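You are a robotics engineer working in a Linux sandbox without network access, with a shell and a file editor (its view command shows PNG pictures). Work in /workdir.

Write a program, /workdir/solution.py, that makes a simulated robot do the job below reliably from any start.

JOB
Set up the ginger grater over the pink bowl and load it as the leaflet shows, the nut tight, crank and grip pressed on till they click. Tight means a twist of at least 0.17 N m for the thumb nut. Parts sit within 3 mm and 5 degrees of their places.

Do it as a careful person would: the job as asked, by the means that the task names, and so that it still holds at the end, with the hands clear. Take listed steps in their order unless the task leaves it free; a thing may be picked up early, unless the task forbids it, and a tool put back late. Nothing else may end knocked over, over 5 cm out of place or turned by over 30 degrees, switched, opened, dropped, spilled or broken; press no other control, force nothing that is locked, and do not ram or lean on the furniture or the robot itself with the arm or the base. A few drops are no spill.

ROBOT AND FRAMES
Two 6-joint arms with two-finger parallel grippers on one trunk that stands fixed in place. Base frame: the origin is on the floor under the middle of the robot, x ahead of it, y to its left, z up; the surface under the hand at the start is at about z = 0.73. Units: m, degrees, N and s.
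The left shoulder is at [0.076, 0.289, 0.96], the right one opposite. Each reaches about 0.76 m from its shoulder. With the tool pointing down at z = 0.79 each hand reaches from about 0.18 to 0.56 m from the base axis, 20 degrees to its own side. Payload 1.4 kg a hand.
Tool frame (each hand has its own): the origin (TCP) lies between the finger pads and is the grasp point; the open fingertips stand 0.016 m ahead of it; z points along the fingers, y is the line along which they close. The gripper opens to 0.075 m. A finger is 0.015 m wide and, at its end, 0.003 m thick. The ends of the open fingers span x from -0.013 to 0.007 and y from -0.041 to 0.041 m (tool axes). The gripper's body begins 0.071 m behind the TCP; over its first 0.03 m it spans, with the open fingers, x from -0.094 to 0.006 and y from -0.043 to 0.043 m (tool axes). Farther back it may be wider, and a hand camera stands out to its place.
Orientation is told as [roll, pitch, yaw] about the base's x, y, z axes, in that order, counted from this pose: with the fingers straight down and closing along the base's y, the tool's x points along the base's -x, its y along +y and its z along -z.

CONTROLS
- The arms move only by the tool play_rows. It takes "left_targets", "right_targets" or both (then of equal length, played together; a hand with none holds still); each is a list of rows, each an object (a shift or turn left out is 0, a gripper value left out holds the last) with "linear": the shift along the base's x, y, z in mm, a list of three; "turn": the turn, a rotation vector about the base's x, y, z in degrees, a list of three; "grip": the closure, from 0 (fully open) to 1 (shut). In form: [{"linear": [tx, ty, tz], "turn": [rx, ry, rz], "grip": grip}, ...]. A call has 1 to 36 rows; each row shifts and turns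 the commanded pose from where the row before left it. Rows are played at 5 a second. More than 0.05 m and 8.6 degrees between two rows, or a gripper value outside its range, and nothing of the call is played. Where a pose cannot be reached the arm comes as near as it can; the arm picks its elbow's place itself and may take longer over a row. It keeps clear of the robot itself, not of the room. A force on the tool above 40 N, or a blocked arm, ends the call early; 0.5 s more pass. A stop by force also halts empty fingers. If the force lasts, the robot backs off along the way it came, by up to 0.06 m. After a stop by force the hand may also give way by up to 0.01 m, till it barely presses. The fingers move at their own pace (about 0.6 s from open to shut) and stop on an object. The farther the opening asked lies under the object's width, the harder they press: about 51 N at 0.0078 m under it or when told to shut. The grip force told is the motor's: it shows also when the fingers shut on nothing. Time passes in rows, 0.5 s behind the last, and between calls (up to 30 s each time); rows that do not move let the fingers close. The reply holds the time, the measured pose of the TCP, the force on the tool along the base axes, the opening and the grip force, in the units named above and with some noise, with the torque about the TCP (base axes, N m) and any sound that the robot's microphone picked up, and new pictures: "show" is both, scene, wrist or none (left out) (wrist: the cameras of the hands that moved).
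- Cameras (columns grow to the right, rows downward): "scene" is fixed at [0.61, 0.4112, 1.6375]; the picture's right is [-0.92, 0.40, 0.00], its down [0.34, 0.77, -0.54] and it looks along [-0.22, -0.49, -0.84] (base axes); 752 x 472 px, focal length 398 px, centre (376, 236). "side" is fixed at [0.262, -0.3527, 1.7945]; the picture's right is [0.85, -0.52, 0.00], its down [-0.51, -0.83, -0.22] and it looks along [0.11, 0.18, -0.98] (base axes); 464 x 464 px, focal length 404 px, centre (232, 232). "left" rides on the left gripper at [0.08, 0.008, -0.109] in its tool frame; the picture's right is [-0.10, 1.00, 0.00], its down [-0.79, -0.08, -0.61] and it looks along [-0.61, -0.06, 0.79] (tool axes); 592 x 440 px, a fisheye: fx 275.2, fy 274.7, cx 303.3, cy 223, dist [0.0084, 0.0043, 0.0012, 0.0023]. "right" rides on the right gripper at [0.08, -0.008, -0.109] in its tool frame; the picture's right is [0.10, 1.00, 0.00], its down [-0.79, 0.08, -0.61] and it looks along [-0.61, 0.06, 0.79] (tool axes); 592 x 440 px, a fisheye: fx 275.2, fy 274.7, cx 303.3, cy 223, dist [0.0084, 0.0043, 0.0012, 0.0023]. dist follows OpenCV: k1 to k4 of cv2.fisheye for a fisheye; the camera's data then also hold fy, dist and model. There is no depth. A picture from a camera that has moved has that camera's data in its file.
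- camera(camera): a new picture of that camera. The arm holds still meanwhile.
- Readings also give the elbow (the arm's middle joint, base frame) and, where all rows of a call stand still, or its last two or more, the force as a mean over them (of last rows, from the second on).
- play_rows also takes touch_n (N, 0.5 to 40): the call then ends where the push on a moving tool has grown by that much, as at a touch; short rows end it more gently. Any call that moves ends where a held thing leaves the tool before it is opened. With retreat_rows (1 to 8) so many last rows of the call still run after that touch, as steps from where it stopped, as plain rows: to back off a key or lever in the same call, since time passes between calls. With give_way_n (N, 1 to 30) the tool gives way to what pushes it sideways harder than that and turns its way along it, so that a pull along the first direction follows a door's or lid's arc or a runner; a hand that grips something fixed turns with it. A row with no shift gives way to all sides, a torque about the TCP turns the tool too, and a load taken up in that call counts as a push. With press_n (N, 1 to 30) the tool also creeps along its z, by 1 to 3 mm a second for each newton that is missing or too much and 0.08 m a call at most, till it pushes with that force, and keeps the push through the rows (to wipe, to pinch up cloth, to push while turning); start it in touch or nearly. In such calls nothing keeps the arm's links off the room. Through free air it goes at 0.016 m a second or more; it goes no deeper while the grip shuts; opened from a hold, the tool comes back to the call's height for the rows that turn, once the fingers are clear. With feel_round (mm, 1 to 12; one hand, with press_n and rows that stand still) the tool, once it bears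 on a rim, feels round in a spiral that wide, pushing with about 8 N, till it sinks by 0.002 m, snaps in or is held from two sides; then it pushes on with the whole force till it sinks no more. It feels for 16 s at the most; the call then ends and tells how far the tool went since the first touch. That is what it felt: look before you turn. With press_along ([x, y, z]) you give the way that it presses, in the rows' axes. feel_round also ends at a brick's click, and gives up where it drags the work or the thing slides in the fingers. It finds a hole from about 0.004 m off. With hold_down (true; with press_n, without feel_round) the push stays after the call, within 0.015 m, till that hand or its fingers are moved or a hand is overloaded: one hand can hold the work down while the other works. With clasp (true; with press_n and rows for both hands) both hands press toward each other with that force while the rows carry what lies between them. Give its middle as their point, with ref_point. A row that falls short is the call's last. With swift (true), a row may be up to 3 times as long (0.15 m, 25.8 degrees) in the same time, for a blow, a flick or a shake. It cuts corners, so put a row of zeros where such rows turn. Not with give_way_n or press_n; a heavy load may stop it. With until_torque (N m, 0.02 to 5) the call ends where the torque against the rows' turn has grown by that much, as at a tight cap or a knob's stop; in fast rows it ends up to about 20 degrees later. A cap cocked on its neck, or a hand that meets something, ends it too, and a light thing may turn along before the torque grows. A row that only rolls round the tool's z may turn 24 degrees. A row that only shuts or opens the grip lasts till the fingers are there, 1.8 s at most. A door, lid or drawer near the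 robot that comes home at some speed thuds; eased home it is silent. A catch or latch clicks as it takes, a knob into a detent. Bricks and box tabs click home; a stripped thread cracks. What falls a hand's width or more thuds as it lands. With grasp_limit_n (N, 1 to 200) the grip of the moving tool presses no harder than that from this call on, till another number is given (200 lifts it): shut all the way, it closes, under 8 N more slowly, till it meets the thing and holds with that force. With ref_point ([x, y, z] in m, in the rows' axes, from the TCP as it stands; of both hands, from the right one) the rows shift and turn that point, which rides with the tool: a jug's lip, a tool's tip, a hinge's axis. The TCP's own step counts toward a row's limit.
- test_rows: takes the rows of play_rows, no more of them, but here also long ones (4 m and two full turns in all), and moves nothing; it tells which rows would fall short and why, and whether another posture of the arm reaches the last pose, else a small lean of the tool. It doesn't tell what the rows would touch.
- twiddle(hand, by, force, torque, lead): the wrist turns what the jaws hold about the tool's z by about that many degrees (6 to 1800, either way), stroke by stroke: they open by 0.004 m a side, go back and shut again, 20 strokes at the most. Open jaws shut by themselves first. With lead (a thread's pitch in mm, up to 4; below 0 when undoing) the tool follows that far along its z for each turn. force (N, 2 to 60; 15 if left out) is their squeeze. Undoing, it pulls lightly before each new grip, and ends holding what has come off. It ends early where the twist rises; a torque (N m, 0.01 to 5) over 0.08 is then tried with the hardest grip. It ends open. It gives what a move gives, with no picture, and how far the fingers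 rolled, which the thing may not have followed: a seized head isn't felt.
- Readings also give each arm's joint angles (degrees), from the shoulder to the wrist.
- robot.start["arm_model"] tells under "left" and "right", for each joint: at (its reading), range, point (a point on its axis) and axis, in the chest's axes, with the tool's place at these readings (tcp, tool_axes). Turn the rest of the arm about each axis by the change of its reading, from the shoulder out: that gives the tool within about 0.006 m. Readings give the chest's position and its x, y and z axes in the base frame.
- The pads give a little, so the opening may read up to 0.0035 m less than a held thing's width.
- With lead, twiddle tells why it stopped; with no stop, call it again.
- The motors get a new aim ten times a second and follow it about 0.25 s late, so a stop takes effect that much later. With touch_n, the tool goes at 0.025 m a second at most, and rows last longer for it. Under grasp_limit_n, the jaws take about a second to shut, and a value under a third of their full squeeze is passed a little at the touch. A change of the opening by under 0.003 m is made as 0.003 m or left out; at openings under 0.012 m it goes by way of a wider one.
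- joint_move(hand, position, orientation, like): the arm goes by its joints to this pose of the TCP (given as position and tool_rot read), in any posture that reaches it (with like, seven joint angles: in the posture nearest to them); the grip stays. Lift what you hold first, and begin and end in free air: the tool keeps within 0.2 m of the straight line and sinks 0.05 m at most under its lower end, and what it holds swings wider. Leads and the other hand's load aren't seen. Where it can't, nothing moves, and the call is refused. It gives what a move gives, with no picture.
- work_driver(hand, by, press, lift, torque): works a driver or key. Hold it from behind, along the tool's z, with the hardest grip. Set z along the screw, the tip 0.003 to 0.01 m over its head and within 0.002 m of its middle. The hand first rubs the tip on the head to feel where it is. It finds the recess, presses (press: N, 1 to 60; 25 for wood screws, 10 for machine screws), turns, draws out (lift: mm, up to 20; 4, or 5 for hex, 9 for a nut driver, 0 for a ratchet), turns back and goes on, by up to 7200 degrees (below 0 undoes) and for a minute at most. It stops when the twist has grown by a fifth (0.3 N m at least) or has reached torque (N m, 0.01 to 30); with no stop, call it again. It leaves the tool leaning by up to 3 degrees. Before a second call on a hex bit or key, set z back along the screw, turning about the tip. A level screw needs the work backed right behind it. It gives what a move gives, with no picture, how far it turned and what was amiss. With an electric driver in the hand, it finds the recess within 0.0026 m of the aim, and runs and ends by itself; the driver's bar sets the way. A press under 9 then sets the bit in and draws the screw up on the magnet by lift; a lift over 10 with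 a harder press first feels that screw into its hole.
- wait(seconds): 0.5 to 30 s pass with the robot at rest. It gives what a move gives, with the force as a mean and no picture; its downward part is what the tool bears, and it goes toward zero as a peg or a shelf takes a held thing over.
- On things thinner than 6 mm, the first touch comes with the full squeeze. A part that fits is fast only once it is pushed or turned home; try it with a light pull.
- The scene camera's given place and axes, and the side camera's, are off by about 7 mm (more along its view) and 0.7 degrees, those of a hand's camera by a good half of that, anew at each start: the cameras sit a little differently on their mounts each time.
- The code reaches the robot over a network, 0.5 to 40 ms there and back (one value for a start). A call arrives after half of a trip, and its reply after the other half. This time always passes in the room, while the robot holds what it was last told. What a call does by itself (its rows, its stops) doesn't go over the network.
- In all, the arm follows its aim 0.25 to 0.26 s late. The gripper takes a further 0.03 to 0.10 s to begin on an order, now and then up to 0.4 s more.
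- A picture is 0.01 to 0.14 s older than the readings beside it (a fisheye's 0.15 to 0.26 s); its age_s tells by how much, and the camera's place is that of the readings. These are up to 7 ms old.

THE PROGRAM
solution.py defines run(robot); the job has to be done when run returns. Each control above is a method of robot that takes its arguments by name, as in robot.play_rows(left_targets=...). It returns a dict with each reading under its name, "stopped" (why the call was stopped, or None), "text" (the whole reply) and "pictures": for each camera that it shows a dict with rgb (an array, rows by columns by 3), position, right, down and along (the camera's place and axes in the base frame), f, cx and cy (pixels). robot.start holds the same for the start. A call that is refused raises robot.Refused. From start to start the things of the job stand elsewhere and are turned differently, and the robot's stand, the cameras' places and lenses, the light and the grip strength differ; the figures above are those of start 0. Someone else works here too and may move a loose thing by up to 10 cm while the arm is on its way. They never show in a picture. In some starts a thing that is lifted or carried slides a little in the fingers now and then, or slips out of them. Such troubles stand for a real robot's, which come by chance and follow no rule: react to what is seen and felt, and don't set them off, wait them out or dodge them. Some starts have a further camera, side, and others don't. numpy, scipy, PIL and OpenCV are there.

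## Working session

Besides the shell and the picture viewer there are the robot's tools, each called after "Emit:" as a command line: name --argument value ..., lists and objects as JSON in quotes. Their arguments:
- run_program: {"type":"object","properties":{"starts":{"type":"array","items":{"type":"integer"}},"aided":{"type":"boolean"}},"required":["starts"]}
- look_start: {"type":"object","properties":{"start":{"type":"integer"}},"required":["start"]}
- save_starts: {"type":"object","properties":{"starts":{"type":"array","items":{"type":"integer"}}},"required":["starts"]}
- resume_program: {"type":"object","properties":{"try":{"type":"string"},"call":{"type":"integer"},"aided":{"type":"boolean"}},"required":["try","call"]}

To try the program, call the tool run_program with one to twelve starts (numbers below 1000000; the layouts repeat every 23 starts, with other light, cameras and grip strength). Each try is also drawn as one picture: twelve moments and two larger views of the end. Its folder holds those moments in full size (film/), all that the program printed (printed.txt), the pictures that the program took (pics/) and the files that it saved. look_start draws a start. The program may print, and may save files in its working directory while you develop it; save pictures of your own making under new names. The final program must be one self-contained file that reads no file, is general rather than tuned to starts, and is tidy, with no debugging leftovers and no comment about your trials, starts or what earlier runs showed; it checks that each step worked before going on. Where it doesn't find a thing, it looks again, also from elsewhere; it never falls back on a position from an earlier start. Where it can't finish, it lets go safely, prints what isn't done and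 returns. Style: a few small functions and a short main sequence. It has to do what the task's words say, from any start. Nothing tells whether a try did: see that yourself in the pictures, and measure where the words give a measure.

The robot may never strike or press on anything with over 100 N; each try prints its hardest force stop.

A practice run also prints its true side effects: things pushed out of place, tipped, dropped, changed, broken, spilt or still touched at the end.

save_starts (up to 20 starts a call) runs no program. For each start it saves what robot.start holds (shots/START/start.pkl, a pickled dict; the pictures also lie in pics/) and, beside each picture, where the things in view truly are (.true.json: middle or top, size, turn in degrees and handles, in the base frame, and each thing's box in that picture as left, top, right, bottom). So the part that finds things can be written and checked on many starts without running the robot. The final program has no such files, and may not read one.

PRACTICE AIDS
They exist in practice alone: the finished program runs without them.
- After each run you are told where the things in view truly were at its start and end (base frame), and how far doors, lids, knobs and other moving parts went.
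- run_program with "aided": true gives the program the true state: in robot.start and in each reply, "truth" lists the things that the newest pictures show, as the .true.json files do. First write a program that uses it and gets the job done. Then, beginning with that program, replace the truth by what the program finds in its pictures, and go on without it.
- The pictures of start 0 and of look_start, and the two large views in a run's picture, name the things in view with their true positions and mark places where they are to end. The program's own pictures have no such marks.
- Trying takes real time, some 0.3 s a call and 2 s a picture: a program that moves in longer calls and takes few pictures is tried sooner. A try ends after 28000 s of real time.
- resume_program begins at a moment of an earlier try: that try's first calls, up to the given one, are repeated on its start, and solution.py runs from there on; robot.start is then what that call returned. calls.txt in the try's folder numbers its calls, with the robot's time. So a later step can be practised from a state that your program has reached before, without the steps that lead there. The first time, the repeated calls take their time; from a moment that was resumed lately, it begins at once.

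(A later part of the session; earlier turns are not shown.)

```bash
cd /workdir/dev; python3 - <<'E'
from sub import *
sub('30','(47, pinch((0, 0, 9), bite=6, lean=90))','(47, pinch((0, 0, 7), bite=6, lean=90))')
sub('67','(0, 0, 0), 16, push, kind)','(0, 0, 0), 20, push, kind)')
sub('76','             - abs((base.pose','             - 6 * abs((base.pose')
sub('hooks.py',"            if old and 'ginger'","            held+=['grater base']*_D.hauling\n            if old and 'ginger'")
sub('hooks.py','class _D: was','class _D: hauling=0; was')
sub('hooks.py','_slide=slide\n','''_haul0=haul
def haul(arm,moves,way):
    _D.hauling=1; p=arm.pose
    try: _haul0(arm,moves,way)
    finally: _D.hauling=0; log('hauled',(arm.pose-p)[:3,3],'of',moves[-1],'align',abs(arm.pose[:3,1]@way),'w',arm.width,'F',wrench(arm)[:3])
_slide=slide
''')
E
cd ..; cat > T <<'E'
#!/bin/bash
Y='miss\|> twist\| = \|> let_go\|> inspect\|> fetch\|> put_aside\|SNAP\|STEP finding'"${Y:+\\|$Y}" C=${C:-110} /workdir/S "$@"
E
chmod +x T; Y='MOVED grater base' ./T 046_start9 240 640 | head -40
```

```text
 249 plan [427.6 50.] -95.44 ()
 249 > clear_away crank
 252 > rake right crank
 266 slid 24.67 of 35 F -4.24
 267 MOVED grater crank [-73. -4. 0.]
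 268 MOVED drum housing [-3. 1. 0.]
 268 MOVED grater crank [-6. 0. 0.]
 270 > rake right crank
 285 slid 16.91 of 35 F 4.68
 286 MOVED drum housing [-82. 14. 0.]
 286 MOVED thumb nut [-4. -2. 0.]
 289 > rake right crank
 301 slid 17.52 of 35 F 3.04
 302 MOVED grater crank [-74. 3. -1.]
 303 MOVED grater crank [-11. -1. 0.]
 305 > rake right crank
 315 MOVED grater crank [3. 0. 0.]
 316 slid 22.20 of 35 F 1.76
 317 MOVED drum housing [-39. 11. -2.]
 317 MOVED grater crank [-70. 0. -1.]
 317 MOVED crank grip [-42. -1. 0.]
 318 MOVED grater crank [-8. -1. 0.]
 318 MOVED crank grip [-7. 1. 0.]
 320 > pick right crank [-4.1 11.3 9. -20.5 116.4 -116.4] 18
 332 MOVED crank grip [-4. 1. 0.]
 334 > set_down right [534.3 -94.5 743. 83.2 37.8 30.1]
 337 MOVED feed hopper [9. 8. 0.]
 340 MOVED feed hopper [4. 10. -11.]
 344 slid -0.05 of 16 F 8.76
 351 plan [426.9 50.2] -95.28 ()
 351 > clear_away hopper
 416 SETBACK not found: hopper
 419 plan [427.2 50.2] -95.32 ()
 419 > clear_away hopper
 486 SETBACK not found: hopper
 489 plan [427.2 50.3] -95.35 ()
 489 > clear_away hopper
 550 SETBACK not found: hopper
 553 plan [427. 50.4] -95.35 ()
 553 > clear_away hopper
```

```bash
cd /workdir; C=110 ./L 046_start9 320 349 | grep -v "miss\|STEP"| head -24; grep -n "see . hopper" runs/046_start9/log.txt | awk '$2<335' | sed 's/d \[[^]]*\]//' | tail -4; cd dev; cat raw.py | head -8; python3 - <<'E'
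import pickle
R=pickle.load(open('../runs/046_start9/rec.pkl','rb'))[0]
print(sorted({(r['n'],r['k']) for r in R if 325<r['n']<352}))
E
```

```text
 320 > scan _
 320 see r crank 0.74 93 d [1.1 0.1 -8.3 0.7 -8.8 -0.3] sd 31.10 err [10.4 4.2 0.6]
 320 see r crank 0.75 94 d [-0. -0. 0. -0.1 -0. -0.2] sd 1.23 err [10.3 4.3 0.6]
 320 see r crank 0.75 94 d [-0. 0. -0. -0.1 -0. -0.1] sd 0.93 err [10.3 4.4 0.6]
 320 > find crank
 320 > pick right crank [-4.1 11.3 9. -20.5 116.4 -116.4] 18
 324 see r crank 0.93 86 d [1.9 1.4 -2.6 0.7 -0.2 0.6] sd 5.79 err [10.5 4.1 0.6]
 326 see r crank 0.90 77 d [-0.1 -1.4 -1.4 0.2 -0.1 0.] sd 1.18 err [10.3 4. 0.6]
 328 see r crank 0.86 72 d [0.5 -1.2 -0.5 0.1 -0.2 0.] sd 0.94 err [10.2 3.9 0.6]
 332 MOVED crank grip [-4. 1. 0.]
 334 see r crank 0.93 77 d [-0.7 1.7 -0.1 1.3 -0.4 0.4] sd 2.24 err [11.2 4.3 1.2]
 334 > put_aside right ..
 334 > set_down right [534.3 -94.5 743. 83.2 37.8 30.1]
 337 MOVED feed hopper [9. 8. 0.]
 338 see r crank 0.81 56 d [-0.3 0.3 -0.1 -0.3 0.3 0.] sd 0.72 err [9. 6.6 -1.4]
 340 MOVED feed hopper [4. 10. -11.]
 344 slid -0.05 of 16 F 8.76
 344 > let_go right _
 347 > inspect base
351: 203   see l hopper 0.77 39  sd 0.82 err [8.7 5.8 0.3]
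377: 228   see l hopper 0.82 50  sd 4.91 err [9. 5.9 0.3]
403: 249   see l hopper 0.80 46  sd 0.89 err [8.4 4.7 0.3]
404: 249   see l hopper 0.80 46  sd 0.76 err [8.4 4.7 0.3]
"""raw.py run k k k : pictures by index (negative from the end)"""
from load import *
d=glob.glob('/workdir/runs/'+sys.argv[1]+'*')[0]; N=int(os.environ.get('N',440))
fs=sorted((f for f in glob.glob(d+'/pics/*.png') if '/000_' not in f),key=lambda f:int(f.split('/')[-1].split('_')[0]))
sheet([cv2.resize(cv2.imread(fs[int(k)])[::-1,::-1],(N,N*440//592),interpolation=cv2.INTER_AREA) for k in sys.argv[2:]],min(len(sys.argv)-2,1330//N))
[(326, 64), (328, 65), (334, 66), (338, 67), (351, 68)]
```

```bash
cd /workdir/dev; cat > t_why3.py <<'E'
exec(open('t_dbg.py').read())
w,R_=state('046_start9','0'); a=w.right; print(w.hopper.middle)
for m in R_[2]:
    if 333<=m[0]<=345:
        out=[]
        for j in (m[4],m[5]):
            T=a.links(j)[-1]; c,r=arm_balls(a,j,18); g=gap_to([(w.hopper.shape,w.hopper.pose)],c[:,None],r); out+=[T[:3,3].round(),g.min().round()]
        print(m[0],m[1],*out,at(inv(T),c[g.argmin()]).round(),m[5].round())
E
python3 t_why3.py; N=440 python3 raw.py 046_start9 65 66 67
```

```text
[653.5 -80.8 758. ]
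333 right [ 536. -330.  793.] 40.0 [ 536. -329.  787.] 40.0 [ -44.  318. -262.] [ -4.  56.  66.  60.  14. -85.]
335 right [ 616. -285.  934.] 40.0 [ 615. -286.  928.] 40.0 [  41.  321. -281.] [  1.  49.  48.  61.  13. -70.]
336 right [ 613. -167.  901.] 40.0 [ 612. -168.  900.] 40.0 [ 168.  246. -323.] [ 12.  53.  48.  53.  14. -42.]
337 right [ 561. -128.  753.] 35.0 [ 591. -123.  792.] 28.0 [-12. -11.   2.] [ 19.  65.  47.  49.   5. -25.]
339 right [ 546. -114.  748.] 40.0 [ 588. -118.  791.] 29.0 [-12. -11.   2.] [ 20.  64.  51.  45.   3. -22.]
340 right [ 510. -111.  722.] 37.0 [ 542. -106.  750.] 40.0 [ 237.  132. -348.] [ 22.  66.  56.  47.   5. -22.]
341 right [ 511. -113.  723.] 36.0 [ 542. -106.  750.] 40.0 [ 240.  131. -344.] [ 22.  66.  55.  48.   5. -22.]
342 right [ 511. -114.  725.] 38.0 [ 540. -107.  750.] 40.0 [ 239.  128. -347.] [ 22.  65.  56.  47.   5. -21.]
343 right [ 510. -114.  721.] 37.0 [ 540. -106.  750.] 40.0 [ 238.  128. -348.] [ 22.  65.  57.  47.   5. -21.]
344 right [ 507. -115.  716.] 37.0 [ 540. -106.  750.] 40.0 [ 237.  128. -349.] [ 22.  65.  57.  47.   5. -21.]
345 right [ 540. -106.  750.] 40.0 [ 541. -107.  752.] 40.0 [ 237.  126. -351.] [ 22.  65.  57.  46.   5. -21.]
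```

View /workdir/v/a.png

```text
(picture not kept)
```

```bash
cd /workdir; grep '!!' runs/046_start9/log.txt | awk '$1<600' | cut -c1-170 | tail -5; sed -n '334,339p' runs/046_start9/calls.txt | cut -c1-200; cd dev; cat > t_why3.py <<'E'
exec(open('t_dbg.py').read())
for run in sorted(glob.glob('../runs/04[56]*')):
    M=pickle.load(open(run+'/rec.pkl','rb'))[2]
    for m in M:
        big=abs(m[4]-m[2]).max()>10; d=norm((links(m[1],m[4])[-1]-links(m[1],m[5])[-1])[:3,3]); d0=norm((links(m[1],m[2])[-1]-links(m[1],m[3])[-1])[:3,3])
        if big and d>22 and d0<15: print(run[-9:],m[0],m[1],round(d),'from',m[2].round(),'aim',m[4].round(),'lag',(m[4]-m[5]).round(1))
E
python3 t_why3.py | head
```

```text
 174  !! play_rows stopped in row 5 (right hand): the held thing left the tool; the commanded pose is now the measured one stopped in row 5 (right hand): the held thing l
334 543.3 s camera
335 546.0 s play_rows
336 547.9 s play_rows
337 550.2 s play_rows
338 550.2 s camera
339 551.4 s play_rows
45_start6 39 right 46 from [  53.   79.   43.   48.  -41. -106.] aim [  55.   71.   61.   48.  -39. -106.] lag [1.1 0.3 2.6 8.6 1.6 1.2]
46_start9 44 left 80 from [-25.  52.  82.  23.  17. -40.] aim [-27.  55.  71.  17.  15. -43.] lag [ -1.1  -0.5  -2.7 -12.5  -1.4  -1.6]
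46_start9 337 right 49 from [ 12.  54.  47.  54.  15. -42.] aim [ 19.  69.  49.  51.   5. -24.] lag [0.4 3.4 1.4 2.6 0.2 0.6]
```

```bash
cd /workdir/dev; python3 - <<'E'
from sub import *
sub('75','''    def over(self, height, aside=EYE):
        """The pose of the tool that holds the thing so high over the seat."""
        return self.pose @ aside @ shift(z=height) @ inv(self.thing.place)
''','''    @property
    def up(self):
        return (EYE if self.host is self.thing.world else self.pose)[:3, 2]

    def over(self, height, aside=EYE):
        """The pose of the tool that holds the thing so high over the seat."""
        return shift(*height * self.up) @ self.pose @ aside @ inv(self.thing.place)
''')
sub('75','''    poses = seat.host.pose @ seat.place @ thing.kind.folds @ shift(z=[[seat.short], [seat.clear]])
    joints = arm.joints_for(poses @ inv(thing.place))
''','''    joints = arm.joints_for(np.array([seat.over(height, thing.kind.folds) for height in (seat.short, seat.clear)]))
''')
sub('75','seat.fold = thing.kind.folds[best]','seat.fold = seat.fold @ thing.kind.folds[best]')
import re
for f in ('75_handle','77_nut'):
    p=f'/workdir/src/{f}.py'; s=open(p).read(); open(p,'w').write(s.replace('seat.pose[:3, 2]','seat.up').replace('slide(arm, -EYE[2, :3], 16, 2)','slide(arm, -seat.up, 16, 2)'))
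redef('75','rake','''
def rake_path(arm, thing):
    """Joint angles that lay the fingertips over a thing's far edge, by choice near an end, and draw them back."""
    x, y, _ = thing.middle - SHOULDER[arm.side]
    outward = shift(*thing.middle) @ turn("z", np.degrees(math.atan2(y, x)))
    points = np.mgrid[-40:40, -22:23:22, -20:20].reshape(3, -1).T
    points = points[thing.shape.gap(at(inv(thing.pose) @ outward, points)) < 0]
    edges = [max(points[points[:, 1] == side], key=sum) for side in np.unique(points[:, 1])]
    tools = np.array([shift(*edge) @ turn("y", pitch) @ turn("z", roll) @ shift(z=-16)
                      for edge in edges for pitch in range(115, 165, 3) for roll in (-90, 90)])
    joints = arm.joints_for(outward @ shift((6, 6, -35, -75), 0, (24, 0, 0, 0))[:, None] @ tools)
    gaps = elbow_room(arm, thing, joints.reshape(-1, 6), 0).reshape(4, -1).min(0)
    marks = np.where(slack(joints).min(0) > 2, np.minimum(gaps, 25) + abs(tools[:, 1, 3]) / 3, -np.inf)
    if np.isinf(marks.max()):
        raise Setback(f"the {thing.name} is out of reach")
    return joints[:, marks.argmax()]


def rake(arm, thing):
    """Draws a low thing that no grasp reaches nearer, or first makes room for that."""
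    path = rake_path(arm, thing)
    over, touch, _, end = arm.links(path)[-1]
    for other in arm.world.loose:
        if other not in (thing, arm.world.base) and gap_to([(other.shape, other.pose)], *arm_balls(arm, path, 0)).min() < 10:
            return clear_away(other, on_table(*other.middle[:2]), on_table(*end[:2, 3]))
    over, pull = inv(thing.pose) @ over, (end - touch)[:3, 3]
    set_jaws(arm, 0)
    travel(arm, path[0])
    look(arm, thing)
    settle(arm, thing.pose @ over)
    slide(arm, -EYE[2, :3], 35, 2)
    goals = arm.joints_for(shift(*np.outer(pull, np.linspace(0, 1, 20))) @ arm.pose)
    play({arm: goals + arm.strain(goals, 2 * unit(pull) - (0, 0, 3))})
    glide(arm, shift(*LIFT) @ arm.pose)
    lay_down(thing, shift(*pull / 2) @ thing.pose)
''')
sub('m.py','''    if ok: snap(''','''    if not ok: snap(w,'x')
    if ok: snap(''')
E
cd ..; n=$(grep "STEP column" runs/046_start9/log.txt | awk '{print $1}'); Y='> inspect\|> fetch' C=100 ./S 046_start9 $n $((n+125)) | head -44
```

```text
 0 STEP finding the parts
 800 SNAP 2 cpu 622.78 t 1774.80
 800 STEP column
 804 > pick left column [-6.1 11. 45.1 0. 130. 0.] 30
 820 > set_down left [577.2 248.2 730. 0. 0. -32.8]
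 832 slid 9.11 of 16 F 0.21
 832 > let_go left _
 838 > pick left column [-2.7 11. 47.5 0. 160. 0.] 30
 855 > enter left _ 8.80
 870 miss [0.4 0.3 18.6 -0. -0.1 -0.1]
 873 slid 9.94 of 9.83 F -1.78
 873 miss [-0.6 1.6 8.6 0.2 0. 0.5]
 874 miss [1.1 1.8 7.6 0.4 -0. 0.6]
 878 slid 1.59 of 11.57 F 3.08
 878 miss [0.3 3.3 6. 0.6 -0.1 0.7]
 884 slid 4.39 of 29.85 F 4.37
 884 SETBACK the column sticks
 884 > put_aside left ..
 884 > set_down left [586.6 192.2 730. 0. 0. 4.2]
 895 slid 6.85 of 16 F 0.26
 895 > let_go left _
 903 > pick left column [-2.7 11. 47.5 0. 160. 0.] 30
 919 > enter left _ 8.80
```

```bash
cd /workdir; C=100 ./L 046_start9 919 1050 | grep -v "grp\|STEP" | sed 's/d \[[^]]*\] sd [0-9.]*//' | awk '/miss/{printf "%s m%s %s %s] ", $1,$3,$4,$5; next} /slid/{printf "slid %s F%s\n",$3,$7; next} {print}' | head -44
```

```text
 919 > enter left _ 8.80
 920 see l base 0.46 15  err [13.4 -5.2 2.5]
 920 see l column 0.75 144  err [-11. 1.5 3.1]
 920 > frame_mouth left _
 923 see r base 0.85 158  err [13.4 -5.1 2.4]
 923 see r column 0.67 171  err [-9.8 1.9 2.1]
 924 see r base 0.93 158  err [12.9 -5. 2.4]
 927 see l base 0.62 37  err [12.8 -5. 2.5]
 927 see l column 0.74 134  err [-10.7 1.5 1.6]
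 928 see r base 0.84 154  err [12.7 -5. 2.5]
 928 see r column 0.66 166  err [-10.3 1.6 2.1]
 931 see l base 0.72 60  err [19.2 -12.6 2.5]
 931 see l column 0.79 130  err [-10.4 1.2 1.2]
 932 see r base 0.80 147  err [13.5 -6.4 2.7]
 932 see r column 0.66 166  err [-10.9 1.9 0.8]
934 m[0.2 -0.3 18.8] slid 7.91 F0.64
938 m[-0.3 -0.4 10.9] 944 m[1.1 -0.6 15.6] slid 4.71 F1.21
948 m[-0. 1.2 10.9]  951 see l base 0.58 35  err [13.4 -6. 2.6]
 951 see l column 0.75 197  err [-9.9 -1. 2.1]
 952 see r base 0.91 162  err [12.7 -5.5 2.6]
 952 see r column 0.68 170  err [-10.3 0.7 2.2]
956 m[0.9 -1. 16.8] slid 5.05 F1.38
960 m[0.8 0.3 11.7] 966 m[1.2 0. 15.6] slid 3.63 F0.53
969 m[1.2 1. 11.9] 975 m[-1. -0.1 16.9] slid 5.26 F0.47
979 m[0.5 0.6 11.5]  980 > frame_mouth left _
 983 see r base 0.77 147  err [12.4 -5.1 2.6]
 983 see r column 0.70 149  err [-11.1 2.9 2.6]
 985 see l base 0.66 39  err [12.3 -5. 2.6]
 985 see l column 0.75 200  err [-10.5 1.2 1.8]
 986 see r base 0.84 144  err [12.1 -4.9 2.6]
 986 see r column 0.71 157  err [-10.6 1.6 2.]
990 m[1.6 -0.5 16.3] slid 4.03 F1.99
993 m[2.3 0.7 12.3] 999 m[0.3 2.7 16.4] slid 3.99 F1.25
1003 m[0.1 3.6 12.4] 1009 m[-0.7 -2.3 16.1] slid 3.70 F1.82
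1012 m[-0. -3. 12.4] 1015 see l base 0.58 36  err [12.1 -4.9 2.6]
1015 see l column 0.73 192  err [-11.3 -1.1 1.6]
1016 see r base 0.81 137  err [12.1 -4.9 2.6]
1016 see r column 0.71 160  err [-11.5 0.1 1.7]
1020 m[0.5 1.7 16.8] slid 3.77 F1.46
1023 m[2.2 1.9 13.] 1029 m[-2. 0.4 16.7] slid 4.06 F1.19
1032 m[-1.2 -0.4 12.7] 1038 m[1.6 -1.5 15.8] slid 2.61 F1.76
1041 m[2. -0.9 13.1] 1042 > frame_mouth left _
1044 see r base 0.84 163  err [12. -4.8 2.5]
1044 see r column 0.72 157  err [-10.5 1.4 2.1]
```

```bash
cd /workdir; C=120 ./L 046_start9 835 919 | grep "column" | grep -v "grp\|STEP" | sed 's/sd [0-9.]*//' | tail -22; cd dev; N=260 PAD=12 python3 show.py '046_start9' 900-923 2>&1 | tail -3; cat show.py | head -14
```

```text
 838 > pick left column [-2.7 11. 47.5 0. 160. 0.] 30
 842 see l column 0.77 179 d [-0.6 -0.7 0.4 -0.2 0.3 0.3]  err [-7.1 -10.6 0.]
 844 see l column 0.75 193 d [2.1 -1.8 0.2 0.1 -0. -0.1]  err [-6.2 -12.1 -0.]
 846 see l column 0.74 208 d [-0.4 -0.5 0.1 -0. 0.2 -0.1]  err [-6.3 -12.3 -0.]
 853 see l column 0.72 191 d [0.2 -0.5 0.6 -0.1 -0. -0.2]  err [-5.8 -12.6 1.8]
 856 see l column 0.82 132 d [0.1 -0.1 0.1 -0. -0.1 -0.2]  err [-15.6 7.3 -0.9]
 859 see r column 0.31 61 d [1.1 1.6 0. -0.2 -0.1 0.]  err [-17.6 9.8 -0.7]
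 863 see l column 0.81 129 d [-0. 0. 0. 0.1 -0.1 0.]  err [-17.7 10.3 -1.]
 864 see r column 0.34 53 d [-1.9 -0.2 2.5 0.1 -0.5 0.1]  err [-17.8 10.4 -1.]
 867 see l column 0.83 126 d [0. -0. 0. 0. -0.1 -0.]  err [-18.7 11. -2.1]
 868 see r column 0.29 46 d [-0.1 -0.5 -0.3 0.3 -0.2 0.3]  err [-21. 12.8 -4.1]
 884 SETBACK the column sticks
 887 see l column 0.72 189 d [-0. 0. 0. 0. 0.1 0.2]  err [-1.3 -9.1 -5.]
 898 > fetch column _
 898 > inspect column
 903 see l column 0.73 138 d [-4.7 3.2 -6.3 1.4 1.3 -2.1]  err [-0.1 -12. -0.1]
 903 > find column
 903 > pick left column [-2.7 11. 47.5 0. 160. 0.] 30
 907 see l column 0.72 170 d [-0.4 -1.5 -1.5 0.2 0.2 -0.3]  err [5.3 -15.3 -0.1]
 909 see l column 0.74 192 d [0.6 0.9 -0.6 0.2 0.2 0.1]  err [5.5 -15.5 -0.1]
 911 see l column 0.67 190 d [1.8 0.8 -0.2 0.2 0. 0.]  err [5.8 -15.7 -0.1]
 917 see l column 0.72 197 d [-0.6 0.1 1. 0.5 0.1 0.5]  err [5.8 -15.1 1.1]
"""show.py run [n or n:name or a-b ...]"""
from load import *
K=dict(base=BASE,bowl=BOWL,drum=DRUM,cradle=CRADLE,housing=HOUSING,column=COLUMN,pusher=PUSHER,crank=CRANK,ginger=GINGER,second_ginger=GINGER,nut=NUT,grip=GRIP,hopper=HOPPER)
if 'LEAFLET' in globals(): K['leaflet']=LEAFLET
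SH=dict({k:v.shape for k,v in K.items()},FINGER=FINGER,PALM=PALM)
@functools.cache
def last(d):
    R=pickle.load(open(d+'/rec.pkl','rb')); return R[3] if len(R)>3 else R[0][-1]['k']
def picture(d,n,cam):
    fs=sorted((f[:-4] for f in glob.glob(d+'/pics/*.png') if '/000_' not in f),key=lambda f:int(f.split('/')[-1].split('_')[0]))
    f=fs[n-1+len(fs)-last(d)] if n else f'{d}/pics/000_{cam}'; p=json.load(open(f+'.json')); p['rgb']=cv2.imread(f+'.png')[...,::-1].copy(); return p
if __name__=='__main__':
    d=glob.glob('/workdir/runs/'+sys.argv[1])[0]; rec=pickle.load(open(d+'/rec.pkl','rb'))[0]; ims=[]; N=int(os.environ.get('N',330)); pad=int(os.environ.get('PAD',14))
    for a in sys.argv[2:]:
```

View /workdir/v/a.png

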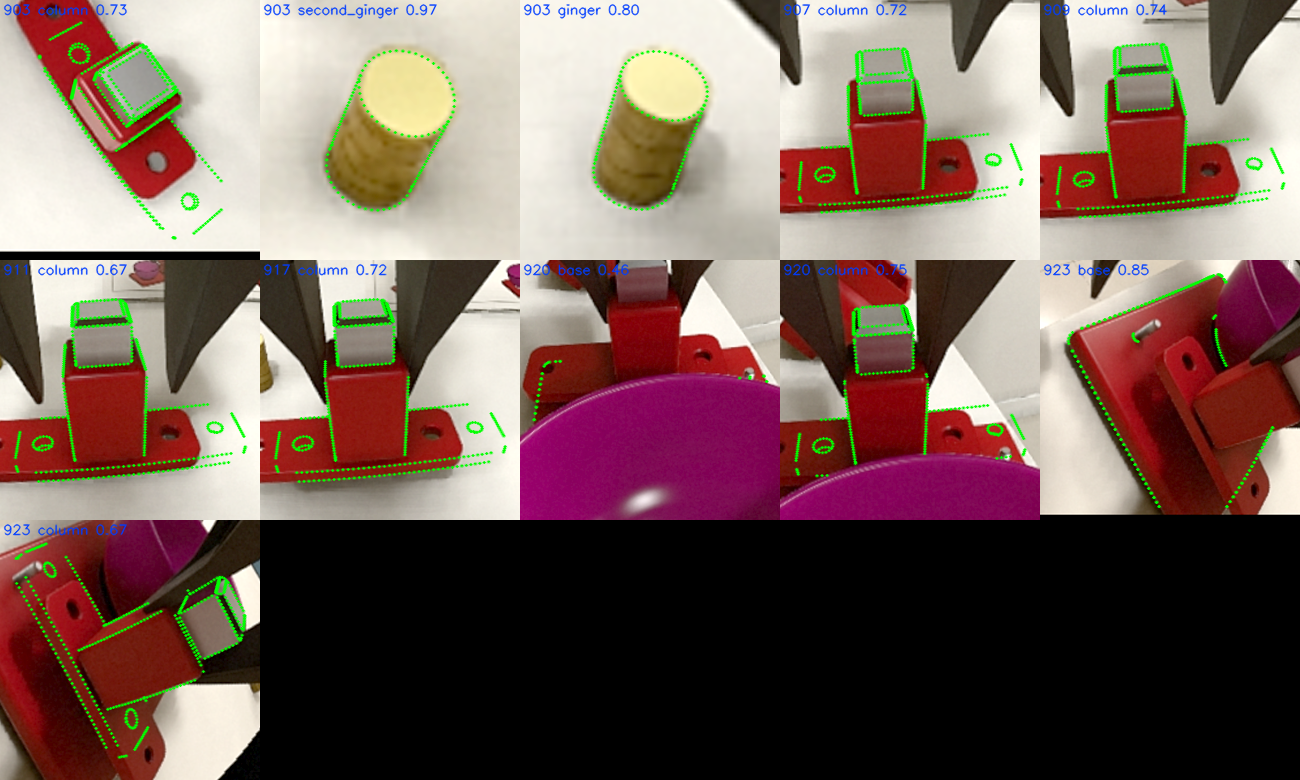

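```bash
cd /workdir/dev; sed -n 15,22p show.py | cut -c1-250; python3 - <<'E'
from sub import *
sub('30','''    """What is known of a part beforehand. It looks the same so many folds round its z, and goes into place down its z."""

    def __init__(self, shape, pinches=(), folds=1, rests=(EYE,), squeeze=200):
        self.shape, self.rests, self.squeeze = shape, np.array(rests), squeeze
''','''    """What is known of a part beforehand. It looks the same so many folds round its z, and goes into place down its z.
    Its twin is the half turn after which it looks nearly the same."""

    def __init__(self, shape, pinches=(), folds=1, rests=(EYE,), squeeze=200, twin=None):
        self.shape, self.rests, self.squeeze, self.twin = shape, np.array(rests), squeeze, twin
''')
sub('30','class Kind:','''def half_turn(axis, *point):
    return shift(*point) @ turn(axis, 180) @ inv(shift(*point))


class Kind:''')
sub('30','Kind(base_shape())','Kind(base_shape(), twin=half_turn("z"))')
sub('30','(32, pinch((0, 11, 40), 90))])','(32, pinch((0, 11, 40), 90))], twin=half_turn("z", 0, 11))')
sub('30','for x in (32.5, -35.5))])','for x in (32.5, -35.5))],\n               twin=half_turn("z"))')
sub('30','for side in (90, -90)])','for side in (90, -90)], twin=half_turn("x", 0, 0, 7))')
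sub('30','turn("y", 88.5)])','turn("y", 88.5)], twin=half_turn("x", 0, 0, 16.5))')
E
cat > t_twin.py <<'E'
from show import *
import collections
out=collections.defaultdict(list)
for d in sorted(glob.glob('/workdir/runs/'+sys.argv[1])):
    rec=pickle.load(open(d+'/rec.pkl','rb'))[0]; L=[l.split() for l in open(d+'/log.txt')]
    for l in L:
        if l[1:3]==['>','take_hold'] and K[l[4]].twin is not None:
            rs=[r for r in rec if r['name']==l[4] and int(l[0])-1<=r['n']<int(l[0])+9]; rs=list({r['k']:r for r in rs}.values()); o=[]
            for r in rs[:3]:
                v=View(picture(d,r['k'],r['cam']),None); k=K[l[4]]; bl=[(SH[n],p) for n,p in r['blockers']]
                a,b=(best_fit(v,[(k.shape,EYE)],r['pose']@w,spread(2,2),bl).merit for w in (EYE,k.twin)); o.append(round(100*(a-b)))
            out[l[4]].append(d[-2:]+':'+','.join(map(str,o)))
for k in out: print(k,*out[k])
E
python3 t_twin.py '04[56]*'
```

```text
        rng,_,name=a.partition(':'); lo,_,hi=rng.partition('-')
        for r in rec:
            if int(lo)<=r['n']<=int(hi or lo) and r['name'].startswith(name):
                v=View(picture(d,r['k'],r['cam']),None)
                ims.append(overlay(v,[([(SH[r['name']],EYE)],r[os.environ.get('WHICH','pose')])],n=N,pad=pad,blockers=[(SH[s],p) for s,p in r['blockers'] if s in SH],text=f"{r['n']} {r['name']} {r['score']:.2f}"))
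    sheet(ims,min(len(ims),1330//N))
housing t0:13,17,15 t0:23,20,18 t0:9,-3,0 t0:16,21,9 t0:8,23,21 t0:4,27,30 t6:6,10,9 t9:11,7,12
base t0:22,3,0 t0:21,23,22 t0:16,29,35 t0:19,37,33 t0:18,27,29 t0:26,18,17 t6:23,38,34 t6:27,32,31 t6:27,21,23 t6:14,30,22 t0:28,28,36 t0:23,36,31 t0:31,40,39 t0:21,30,32 15:23,31,32 15:27,30,21 t6:23,38,34 t6:19,26,29 t6:22,27,24 t9:22,28,31 t9:24,35,32 t9:21,26,28 t9:20,27,24 t9:27,32,32 t9:27,29,24 t9:27,30,22 t9:26,15,14
crank t0:17,28,17 t0:23,18,20 t0:17,22,21 t0:19,26,16 t0:20,18,23 t0:15,21,19 t0:22,15,18 t0:15,18,24 t0:19,26,17 t0:20,22,16 t6:11,17,9 t9:8,13,14
column t0:-16,-21,-17 t0:20,19,20 t6:21,15,9 t0:18,17,17 15:15,15,9 t6:17,13,10 t9:-18,-19,-15 t9:-18,-19,-19 t9:-17,-18,-18 t9:-20,-17,-18 t9:17,18,17
grip t6:18,35,40
```

```bash
cd /workdir/dev; python3 - <<'E'
from sub import *
sub('30','class Kind:','''def stances(shape, folds):
    """The ways in which a shape may come to lie when it falls over."""
    points = shape.middle + shape.half * np.random.default_rng(0).uniform(-1, 1, (4000, 3))
    centre, planes = points[shape.gap(points) < 0].mean(0), ConvexHull(shape.corners).equations
    for down in [(0, 0, -1), (1, 0, 0), (0, 1, 0), (-1, 0, 0), (0, -1, 0)][:{1: 5, 2: 3}.get(folds, 2)]:
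        for _ in range(9):
            *down, offset = planes[np.argmin(planes[:, :3] @ down / (planes[:, :3] @ centre + planes[:, 3]))]
        yield shift(z=-offset) @ turn("y", math.degrees(math.acos(-round(down[2], 6)))) @ turn("z", -math.degrees(math.atan2(down[1], down[0])))


class Kind:''')
sub('30','''        self.folds = turn("z", np.arange(folds) * 360 / folds)
''','''        self.folds = turn("z", np.arange(folds) * 360 / folds)
        self.falls = np.array([*rests, *(s for s in stances(shape, folds) if abs(s[2, 2] - rests[0][2, 2]) > 0.3)])
''')
redef('70','sightings','''
def sighting(view, outline, thing, pose):
    """A patch read as a thing near some pose: how well it fits, the kind, the pose on the table, the pose in the camera's frame."""
    eye, shape = view.camera.pose, thing.shape
    matrix, way = carry(inv(pose) @ shift(*at(pose, shape.patch.mean(0)))), np.argmax(thing.rests[:, 2, :3] @ pose[2, :3])
    found = fit(view, [(shape, EYE)], inv(eye) @ pose, matrix @ spread(5, 5, 5, 2, 2, 10) @ matrix.T, inv(eye) @ pose, 8)
    quality = found.merit * likeness(view, shape, found.pose, outline) ** 0.5 * found.support / (found.support + 6)
    stance = turn("z", yaw_of(eye @ found.pose @ inv(thing.rests[way]))) @ thing.rests[way]
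    pose = lay_on_ray(eye, unit(at(found.pose, shape.middle)), stance, shape.middle)
    return quality * (1 if way < len(thing.kind.rests) else 0.93), thing.kind, pose, found.pose


def sightings(view, outline, thing):
    """The ways to read a patch as a thing."""
    eye, kind, world = view.camera.pose, thing.kind, thing.world
    ray, middle = view.rays(centre_of(outline)), (kind.shape.patch.max(0) + kind.shape.patch.min(0)) / 2
    poses = [lay_on_ray(eye, ray, turn("z", yaw) @ rest, middle)
             for rest in thing.rests for yaw in range(0, 360 // len(kind.folds) if rest[2, 2] > 0.9 else 360, 15)]
    spot = poses[0][:3, 3]
    if spot[0] < 100 or unit(spot - eye[:3, 3])[2] > -0.45 or min(norm(spot - shoulder) for shoulder in SHOULDER.values()) > 850:
        return []
    if len(world.table) and on_top(world, spot[None]) < -130:
        return []
    alike = np.array([likeness(view, kind.shape, inv(eye) @ pose, outline) for pose in poses])
    found = [sighting(view, outline, thing, poses[i]) for i in np.argsort(-alike)[:6 + 4 * len(thing.rests)]
             if alike[i] > max(0.5, alike.max() - 0.2)]
    if found and kind.twin is not None:
        found.append(sighting(view, outline, thing, eye @ max(found, key=lambda s: s[0])[3] @ kind.twin))
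    return [s for s in found if s[0] > 0.35]
''')
sub('70','''        rests = {t.kind: t.rests for t in world.loose if t.shape.tint == tint}
        found = [sighting for kind in rests for sighting in sightings(view, outline, kind, rests[kind]) if sighting[0] > 0.35]
        if found:
            take_in(view, sorted(found, key=lambda sighting: -sighting[0]))''','''        things = {t.kind: t for t in sorted(world.loose, key=lambda t: len(t.rests)) if t.shape.tint == tint}
        if found := [s for thing in things.values() for s in sightings(view, outline, thing)]:
            take_in(view, sorted(found, key=lambda s: -s[0]))''')
sub('70','''        thing.known += known
''','''        thing.known += known
    elif len(world.table) and thing.kind not in (BASE, DRUM):
        thing.rests = thing.kind.falls
        scan(view)
''')
sub('70','    thing.known, thing.lead = 0.01, 0.0\n','    thing.known, thing.lead, thing.rests = 0.01, 0.0, thing.kind.falls\n')
sub('75','def take_hold(arm','''def make_sure(arm, thing):
    """Checks from close by that a loose thing is still there, and lies the way round that it was taken to."""
    view, eye, twin = photograph(arm), arm.camera.pose, thing.kind.twin
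    found = observe(view, thing)
    if found.score < SEEN:
        thing.known, thing.lead = 0.01, 0.0
        raise Setback(f"the {thing.name} is not where it was")
    if twin is not None:
        turned = best_fit(view, [(thing.shape, EYE)], found.pose @ twin, spread(2, 2), blockers_for(eye, [thing], [arm]))
        if turned.merit > found.merit + 0.07:
            lay_down(thing, thing.pose @ twin, 4)
            thing.lead = 1.0
            raise Setback(f"the {thing.name} lies the other way round")


def take_hold(arm''')
sub('75','''    for back in (22, 0, 0):
        if not look(arm, thing) and back and not thing.fitted:
            raise Setback(f"the {thing.name} is not where it was")
        glide''','''    for back in (22, 0, 0):
        if back and not thing.fitted:
            make_sure(arm, thing)
        else:
            look(arm, thing)
        glide''')
sub('75','depth, push=5, clear','depth, push=9, clear')
sub('75','seat.clear - seat.miss[2], 6)','seat.clear - seat.miss[2], 15)')
sub('80','shift(-1.5, 0, 83.6), 13.4)','shift(-1.5, 0, 83.6), 13.4, push=7)')
sub('78','70, clear=38','70, push=6, clear=38')
E
cat t_find.py | head -30; cd ..; grep "see . drum" runs/046_start15/log.txt | sed 's/d \[[^]]*\]//' | head -8
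```

```text
exec(open("t_plan.py").read().split("if __name__")[0])
import layouts
for s in (0,3,8,9,12,15):
    P=[p for p in pics(f'010_start{s}') if p['cam'] in('left','right')]
    r=R(); r.start=pickle.load(open(f'../shots/{s}/start.pkl','rb')); r.start['truth']=layouts.truth(s); _D.truth={}; w=World(_Spy(r)); t0=time.time()
    for p in P:
        a=getattr(w,p['cam']); w.reply=p['read']; [b.follow() for b in w.arms]; v=View(p,a.camera)
        if not hasattr(a,'lens'): calibrate_camera.__globals__['photograph']=lambda a:v; calibrate_camera(a)
        scan(v)
    o=[]
    for t in w.things:
        ts=_D.truth.get(_NAMES[t.name])
        if t is w.cradle: continue
        if not ts or not t.known: o.append(f'{t.name[:4]} {t.known:.2f} ?'); continue
        G=min((true_pose(t,u) for u in ts),key=lambda G:norm(G[:3,3]-t.pose[:3,3]))
        o.append(f"{t.name[:4]} {t.known:.2f} {norm(at(G,t.shape.middle)-t.middle):.0f}/{min(norm(to_step(inv(G)@t.pose@f)[3:]) for f in t.kind.folds):.0f}")
    print(s,round(time.time()-t0),' | '.join(o))
  28   see l drum 0.84 41  sd 30.21 err [-616.2 6.1 -0. ]
  30   see l drum 0.64 68  sd 2.38 err [-628.9 11.4 0. ]
  39   see r drum 0.52 36  sd 30.65 err [-346.5 -863.  0. ]
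  41   see r drum 0.29 27  sd 30.58 err [-346.5 -863.  0. ]
  55   see r drum 0.52 27  sd 30.52 err [-329.6 -853.2 0. ]
  57    see r drum 0.49 80  sd 30.74 err [-329.6 -853.2 0. ]
  57   see r drum 0.33 53  sd 30.53 err [-329.6 -853.2 0. ]
  73   see l drum 0.90 26  sd 30.27 err [-222.3 -161.2 0. ]
```

```bash
cd /workdir/dev; N=440 python3 raw.py 046_start15 2 3 5; sed -n 1,50p ../src/40_vision.py
```

```text
# ---------------------------------------------------------------- fitting shapes to pictures

def ramp(values, none, full):
    return np.clip((values - none) / (full - none), 0, 1)


def tints_of(rgb):
    """How much each pixel is of each tint (1 is plainly so), taking the bright parts of the picture for white."""
    coarse = rgb[::8, ::8].reshape(-1, 3).astype(np.float32)
    white = np.median(coarse[coarse.sum(1) >= np.percentile(coarse.sum(1), 65)], 0) + 0.1
    hue, depth, light = cv2.split(cv2.cvtColor(cv2.GaussianBlur(rgb / white, (0, 0), 0.7), cv2.COLOR_RGB2HSV))
    hues = [3 * ramp(abs(wrap(hue - middle)), 22, 13) * ramp(depth, least, least + 0.5) * ramp(light, 0.04, 0.12)
            for middle, least in ((1, 0.2), (-40, 0.2), (43, 0.12 + 0.2 * ramp(light, 0.8, 0.3)))]
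    red, green, blue = cv2.split(cv2.GaussianBlur(rgb / white, (0, 0), 1.5))
    glass = 2 * ramp((green + blue) / (2 * red + 0.01), 1.0, 1.08) * ramp(light, 0.2, 0.35)
    return np.array([np.ones_like(hue), *hues, 2 * ramp(light, 0.5, 0), glass])


class View:
    """One picture, with its lens and the frame of its camera."""
    numbers = itertools.count()

    def __init__(self, picture, camera):
        self.rgb, self.tints, self.camera, self.number = picture["rgb"], tints_of(picture["rgb"]), camera, next(View.numbers)
        self.focal = np.array([picture["f"], picture.get("fy", picture["f"])])
        self.centre = np.array([picture["cx"], picture["cy"]]) - 0.5
        self.bend = np.r_[picture["dist"][::-1], 1] if picture.get("model") == "fisheye" else None
        self.size = np.array(self.rgb.shape[1::-1])
        mix = np.array([[0.5, 0.6, 0.4], [1.3, -1.3, 0], [0.7, 0.7, -1.4]], np.float32)
        self.tones = cv2.transform(self.rgb.astype(np.float32), mix)
        self.grain = float(np.median(norm(self.tones - cv2.blur(self.tones, (3, 3)))[:200, 150:450]))

    def project(self, points):
        """Pixels of points that are given in the camera's frame."""
        if self.bend is None:
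            return points[..., :2] / np.maximum(points[..., 2:], 1e-6) * self.focal + self.centre
        off = norm(points[..., :2]) + 1e-9
        angle = np.minimum(np.arctan2(off, points[..., 2]), 1.6)
        return points[..., :2] * (angle * np.polyval(self.bend, angle ** 2) / off)[..., None] * self.focal + self.centre

    def rays(self, pixels):
        flat = (np.asarray(pixels, float) - self.centre) / self.focal
        if self.bend is None:
            return unit(np.concatenate([flat, np.ones_like(flat[..., :1])], -1))
        angle = bent = norm(flat)
        for _ in range(4):
            angle = bent / np.polyval(self.bend, angle ** 2)
        return np.concatenate([unit(flat) * np.sin(angle)[..., None], np.cos(angle)[..., None]], -1)

    def shows(self, pixels, margin=4):
```

View /workdir/v/a.png

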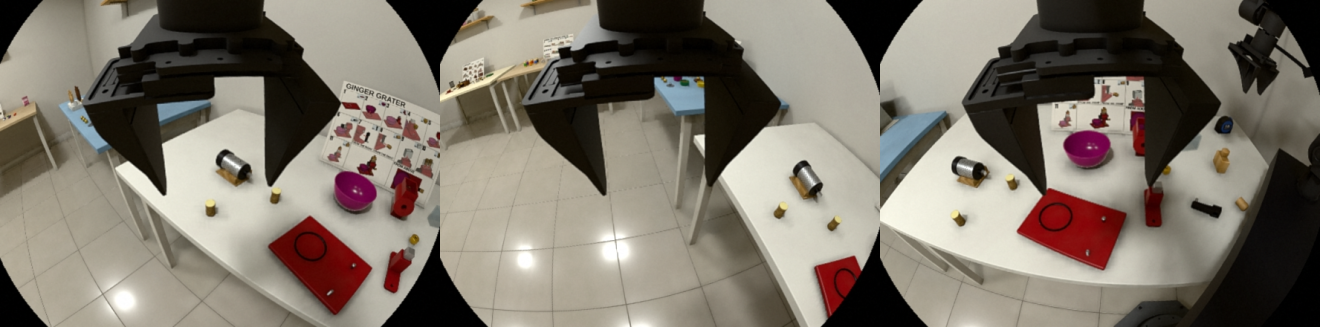

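```bash
cd /workdir/dev; python3 - <<'E'
from sub import *
sub('20','''        self.patch = self.corners[np.digitize(self.corners[:, 2], tinted) == 1]
''','''        patch = self.corners[np.digitize(self.corners[:, 2], tinted) == 1]
        self.patches = [patch, self.corners] if tint == DARK else [patch]
''')
sub('70','''def likeness(view, shape, pose, outline):
    """How much an outline has in common with that of the shape's tinted part, middle on middle."""
    own = cv2.convexHull(view.project(at(pose, shape.patch))''','''def likeness(view, patch, pose, outline):
    """How much an outline has in common with that of a shape's tinted patch, middle on middle."""
    own = cv2.convexHull(view.project(at(pose, patch))''')
sub('70','def sighting(view, outline, thing, pose):','def sighting(view, outline, thing, patch, pose):')
sub('70','shape.patch.mean(0)','patch.mean(0)')
sub('70','likeness(view, shape, found.pose, outline)','likeness(view, patch, found.pose, outline)')
sub('70','def sightings(view, outline, thing):','def sightings(view, outline, thing, patch):')
sub('70','(kind.shape.patch.max(0) + kind.shape.patch.min(0))','(patch.max(0) + patch.min(0))')
sub('70','likeness(view, kind.shape, inv','likeness(view, patch, inv')
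sub('70','thing, poses[i])','thing, patch, poses[i])')
sub('70','thing, eye @ max','thing, patch, eye @ max')
sub('70','for s in sightings(view, outline, thing)]','for patch in thing.shape.patches for s in sightings(view, outline, thing, patch)]')
E
python3 t_find.py 2>&1 | tail -8 | sed 's/ | / /g'
```

```text
0 51 base 4.99 11/1 bowl 4.58 12/3 drum 2.73 10/0 hous 2.47 13/1 colu 3.10 14/0 push 2.34 14/0 cran 4.66 12/1 ging 5.34 10/5 seco 5.87 10/5 nut 2.20 15/2 grip 4.03 13/0 hopp 1.50 15/0
3 58 base 5.61 12/1 bowl 4.52 8/6 drum 3.28 6/2 hous 3.30 14/1 colu 5.38 12/1 push 5.25 15/1 cran 4.25 13/1 ging 5.64 8/6 seco 3.92 4/5 nut 1.06 16/1 grip 2.33 17/175 hopp 3.12 16/1
8 47 base 5.02 5/1 bowl 3.41 7/5 drum 2.93 6/1 hous 3.84 5/1 colu 4.15 3/1 push 3.97 7/1 cran 2.65 6/2 ging 6.07 6/6 seco 6.03 8/3 nut 4.62 4/2 grip 2.42 7/1 hopp 1.15 12/1
9 50 base 5.48 6/0 bowl 4.67 4/2 drum 3.11 5/1 hous 5.55 7/0 colu 3.64 6/1 push 4.70 7/0 cran 1.52 7/2 ging 1.12 5/1 seco 1.88 5/6 nut 4.70 7/2 grip 2.84 7/1 hopp 5.17 8/1
12 42 base 5.12 10/0 bowl 3.47 11/4 drum 2.91 11/1 hous 5.04 9/0 colu 3.77 10/1 push 5.11 8/0 cran 1.76 8/1 ging 2.61 12/2 seco 4.51 12/6 nut 2.84 9/3 grip 3.13 8/0 hopp 2.71 7/0
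15 48 base 6.20 4/0 bowl 4.32 4/5 drum 0.00 ? hous 3.61 4/1 colu 5.60 3/1 push 4.53 3/1 cran 3.17 2/1 ging 3.92 6/5 seco 4.36 5/4 nut 5.10 3/4 grip 2.34 3/1 hopp 4.44 4/0
```

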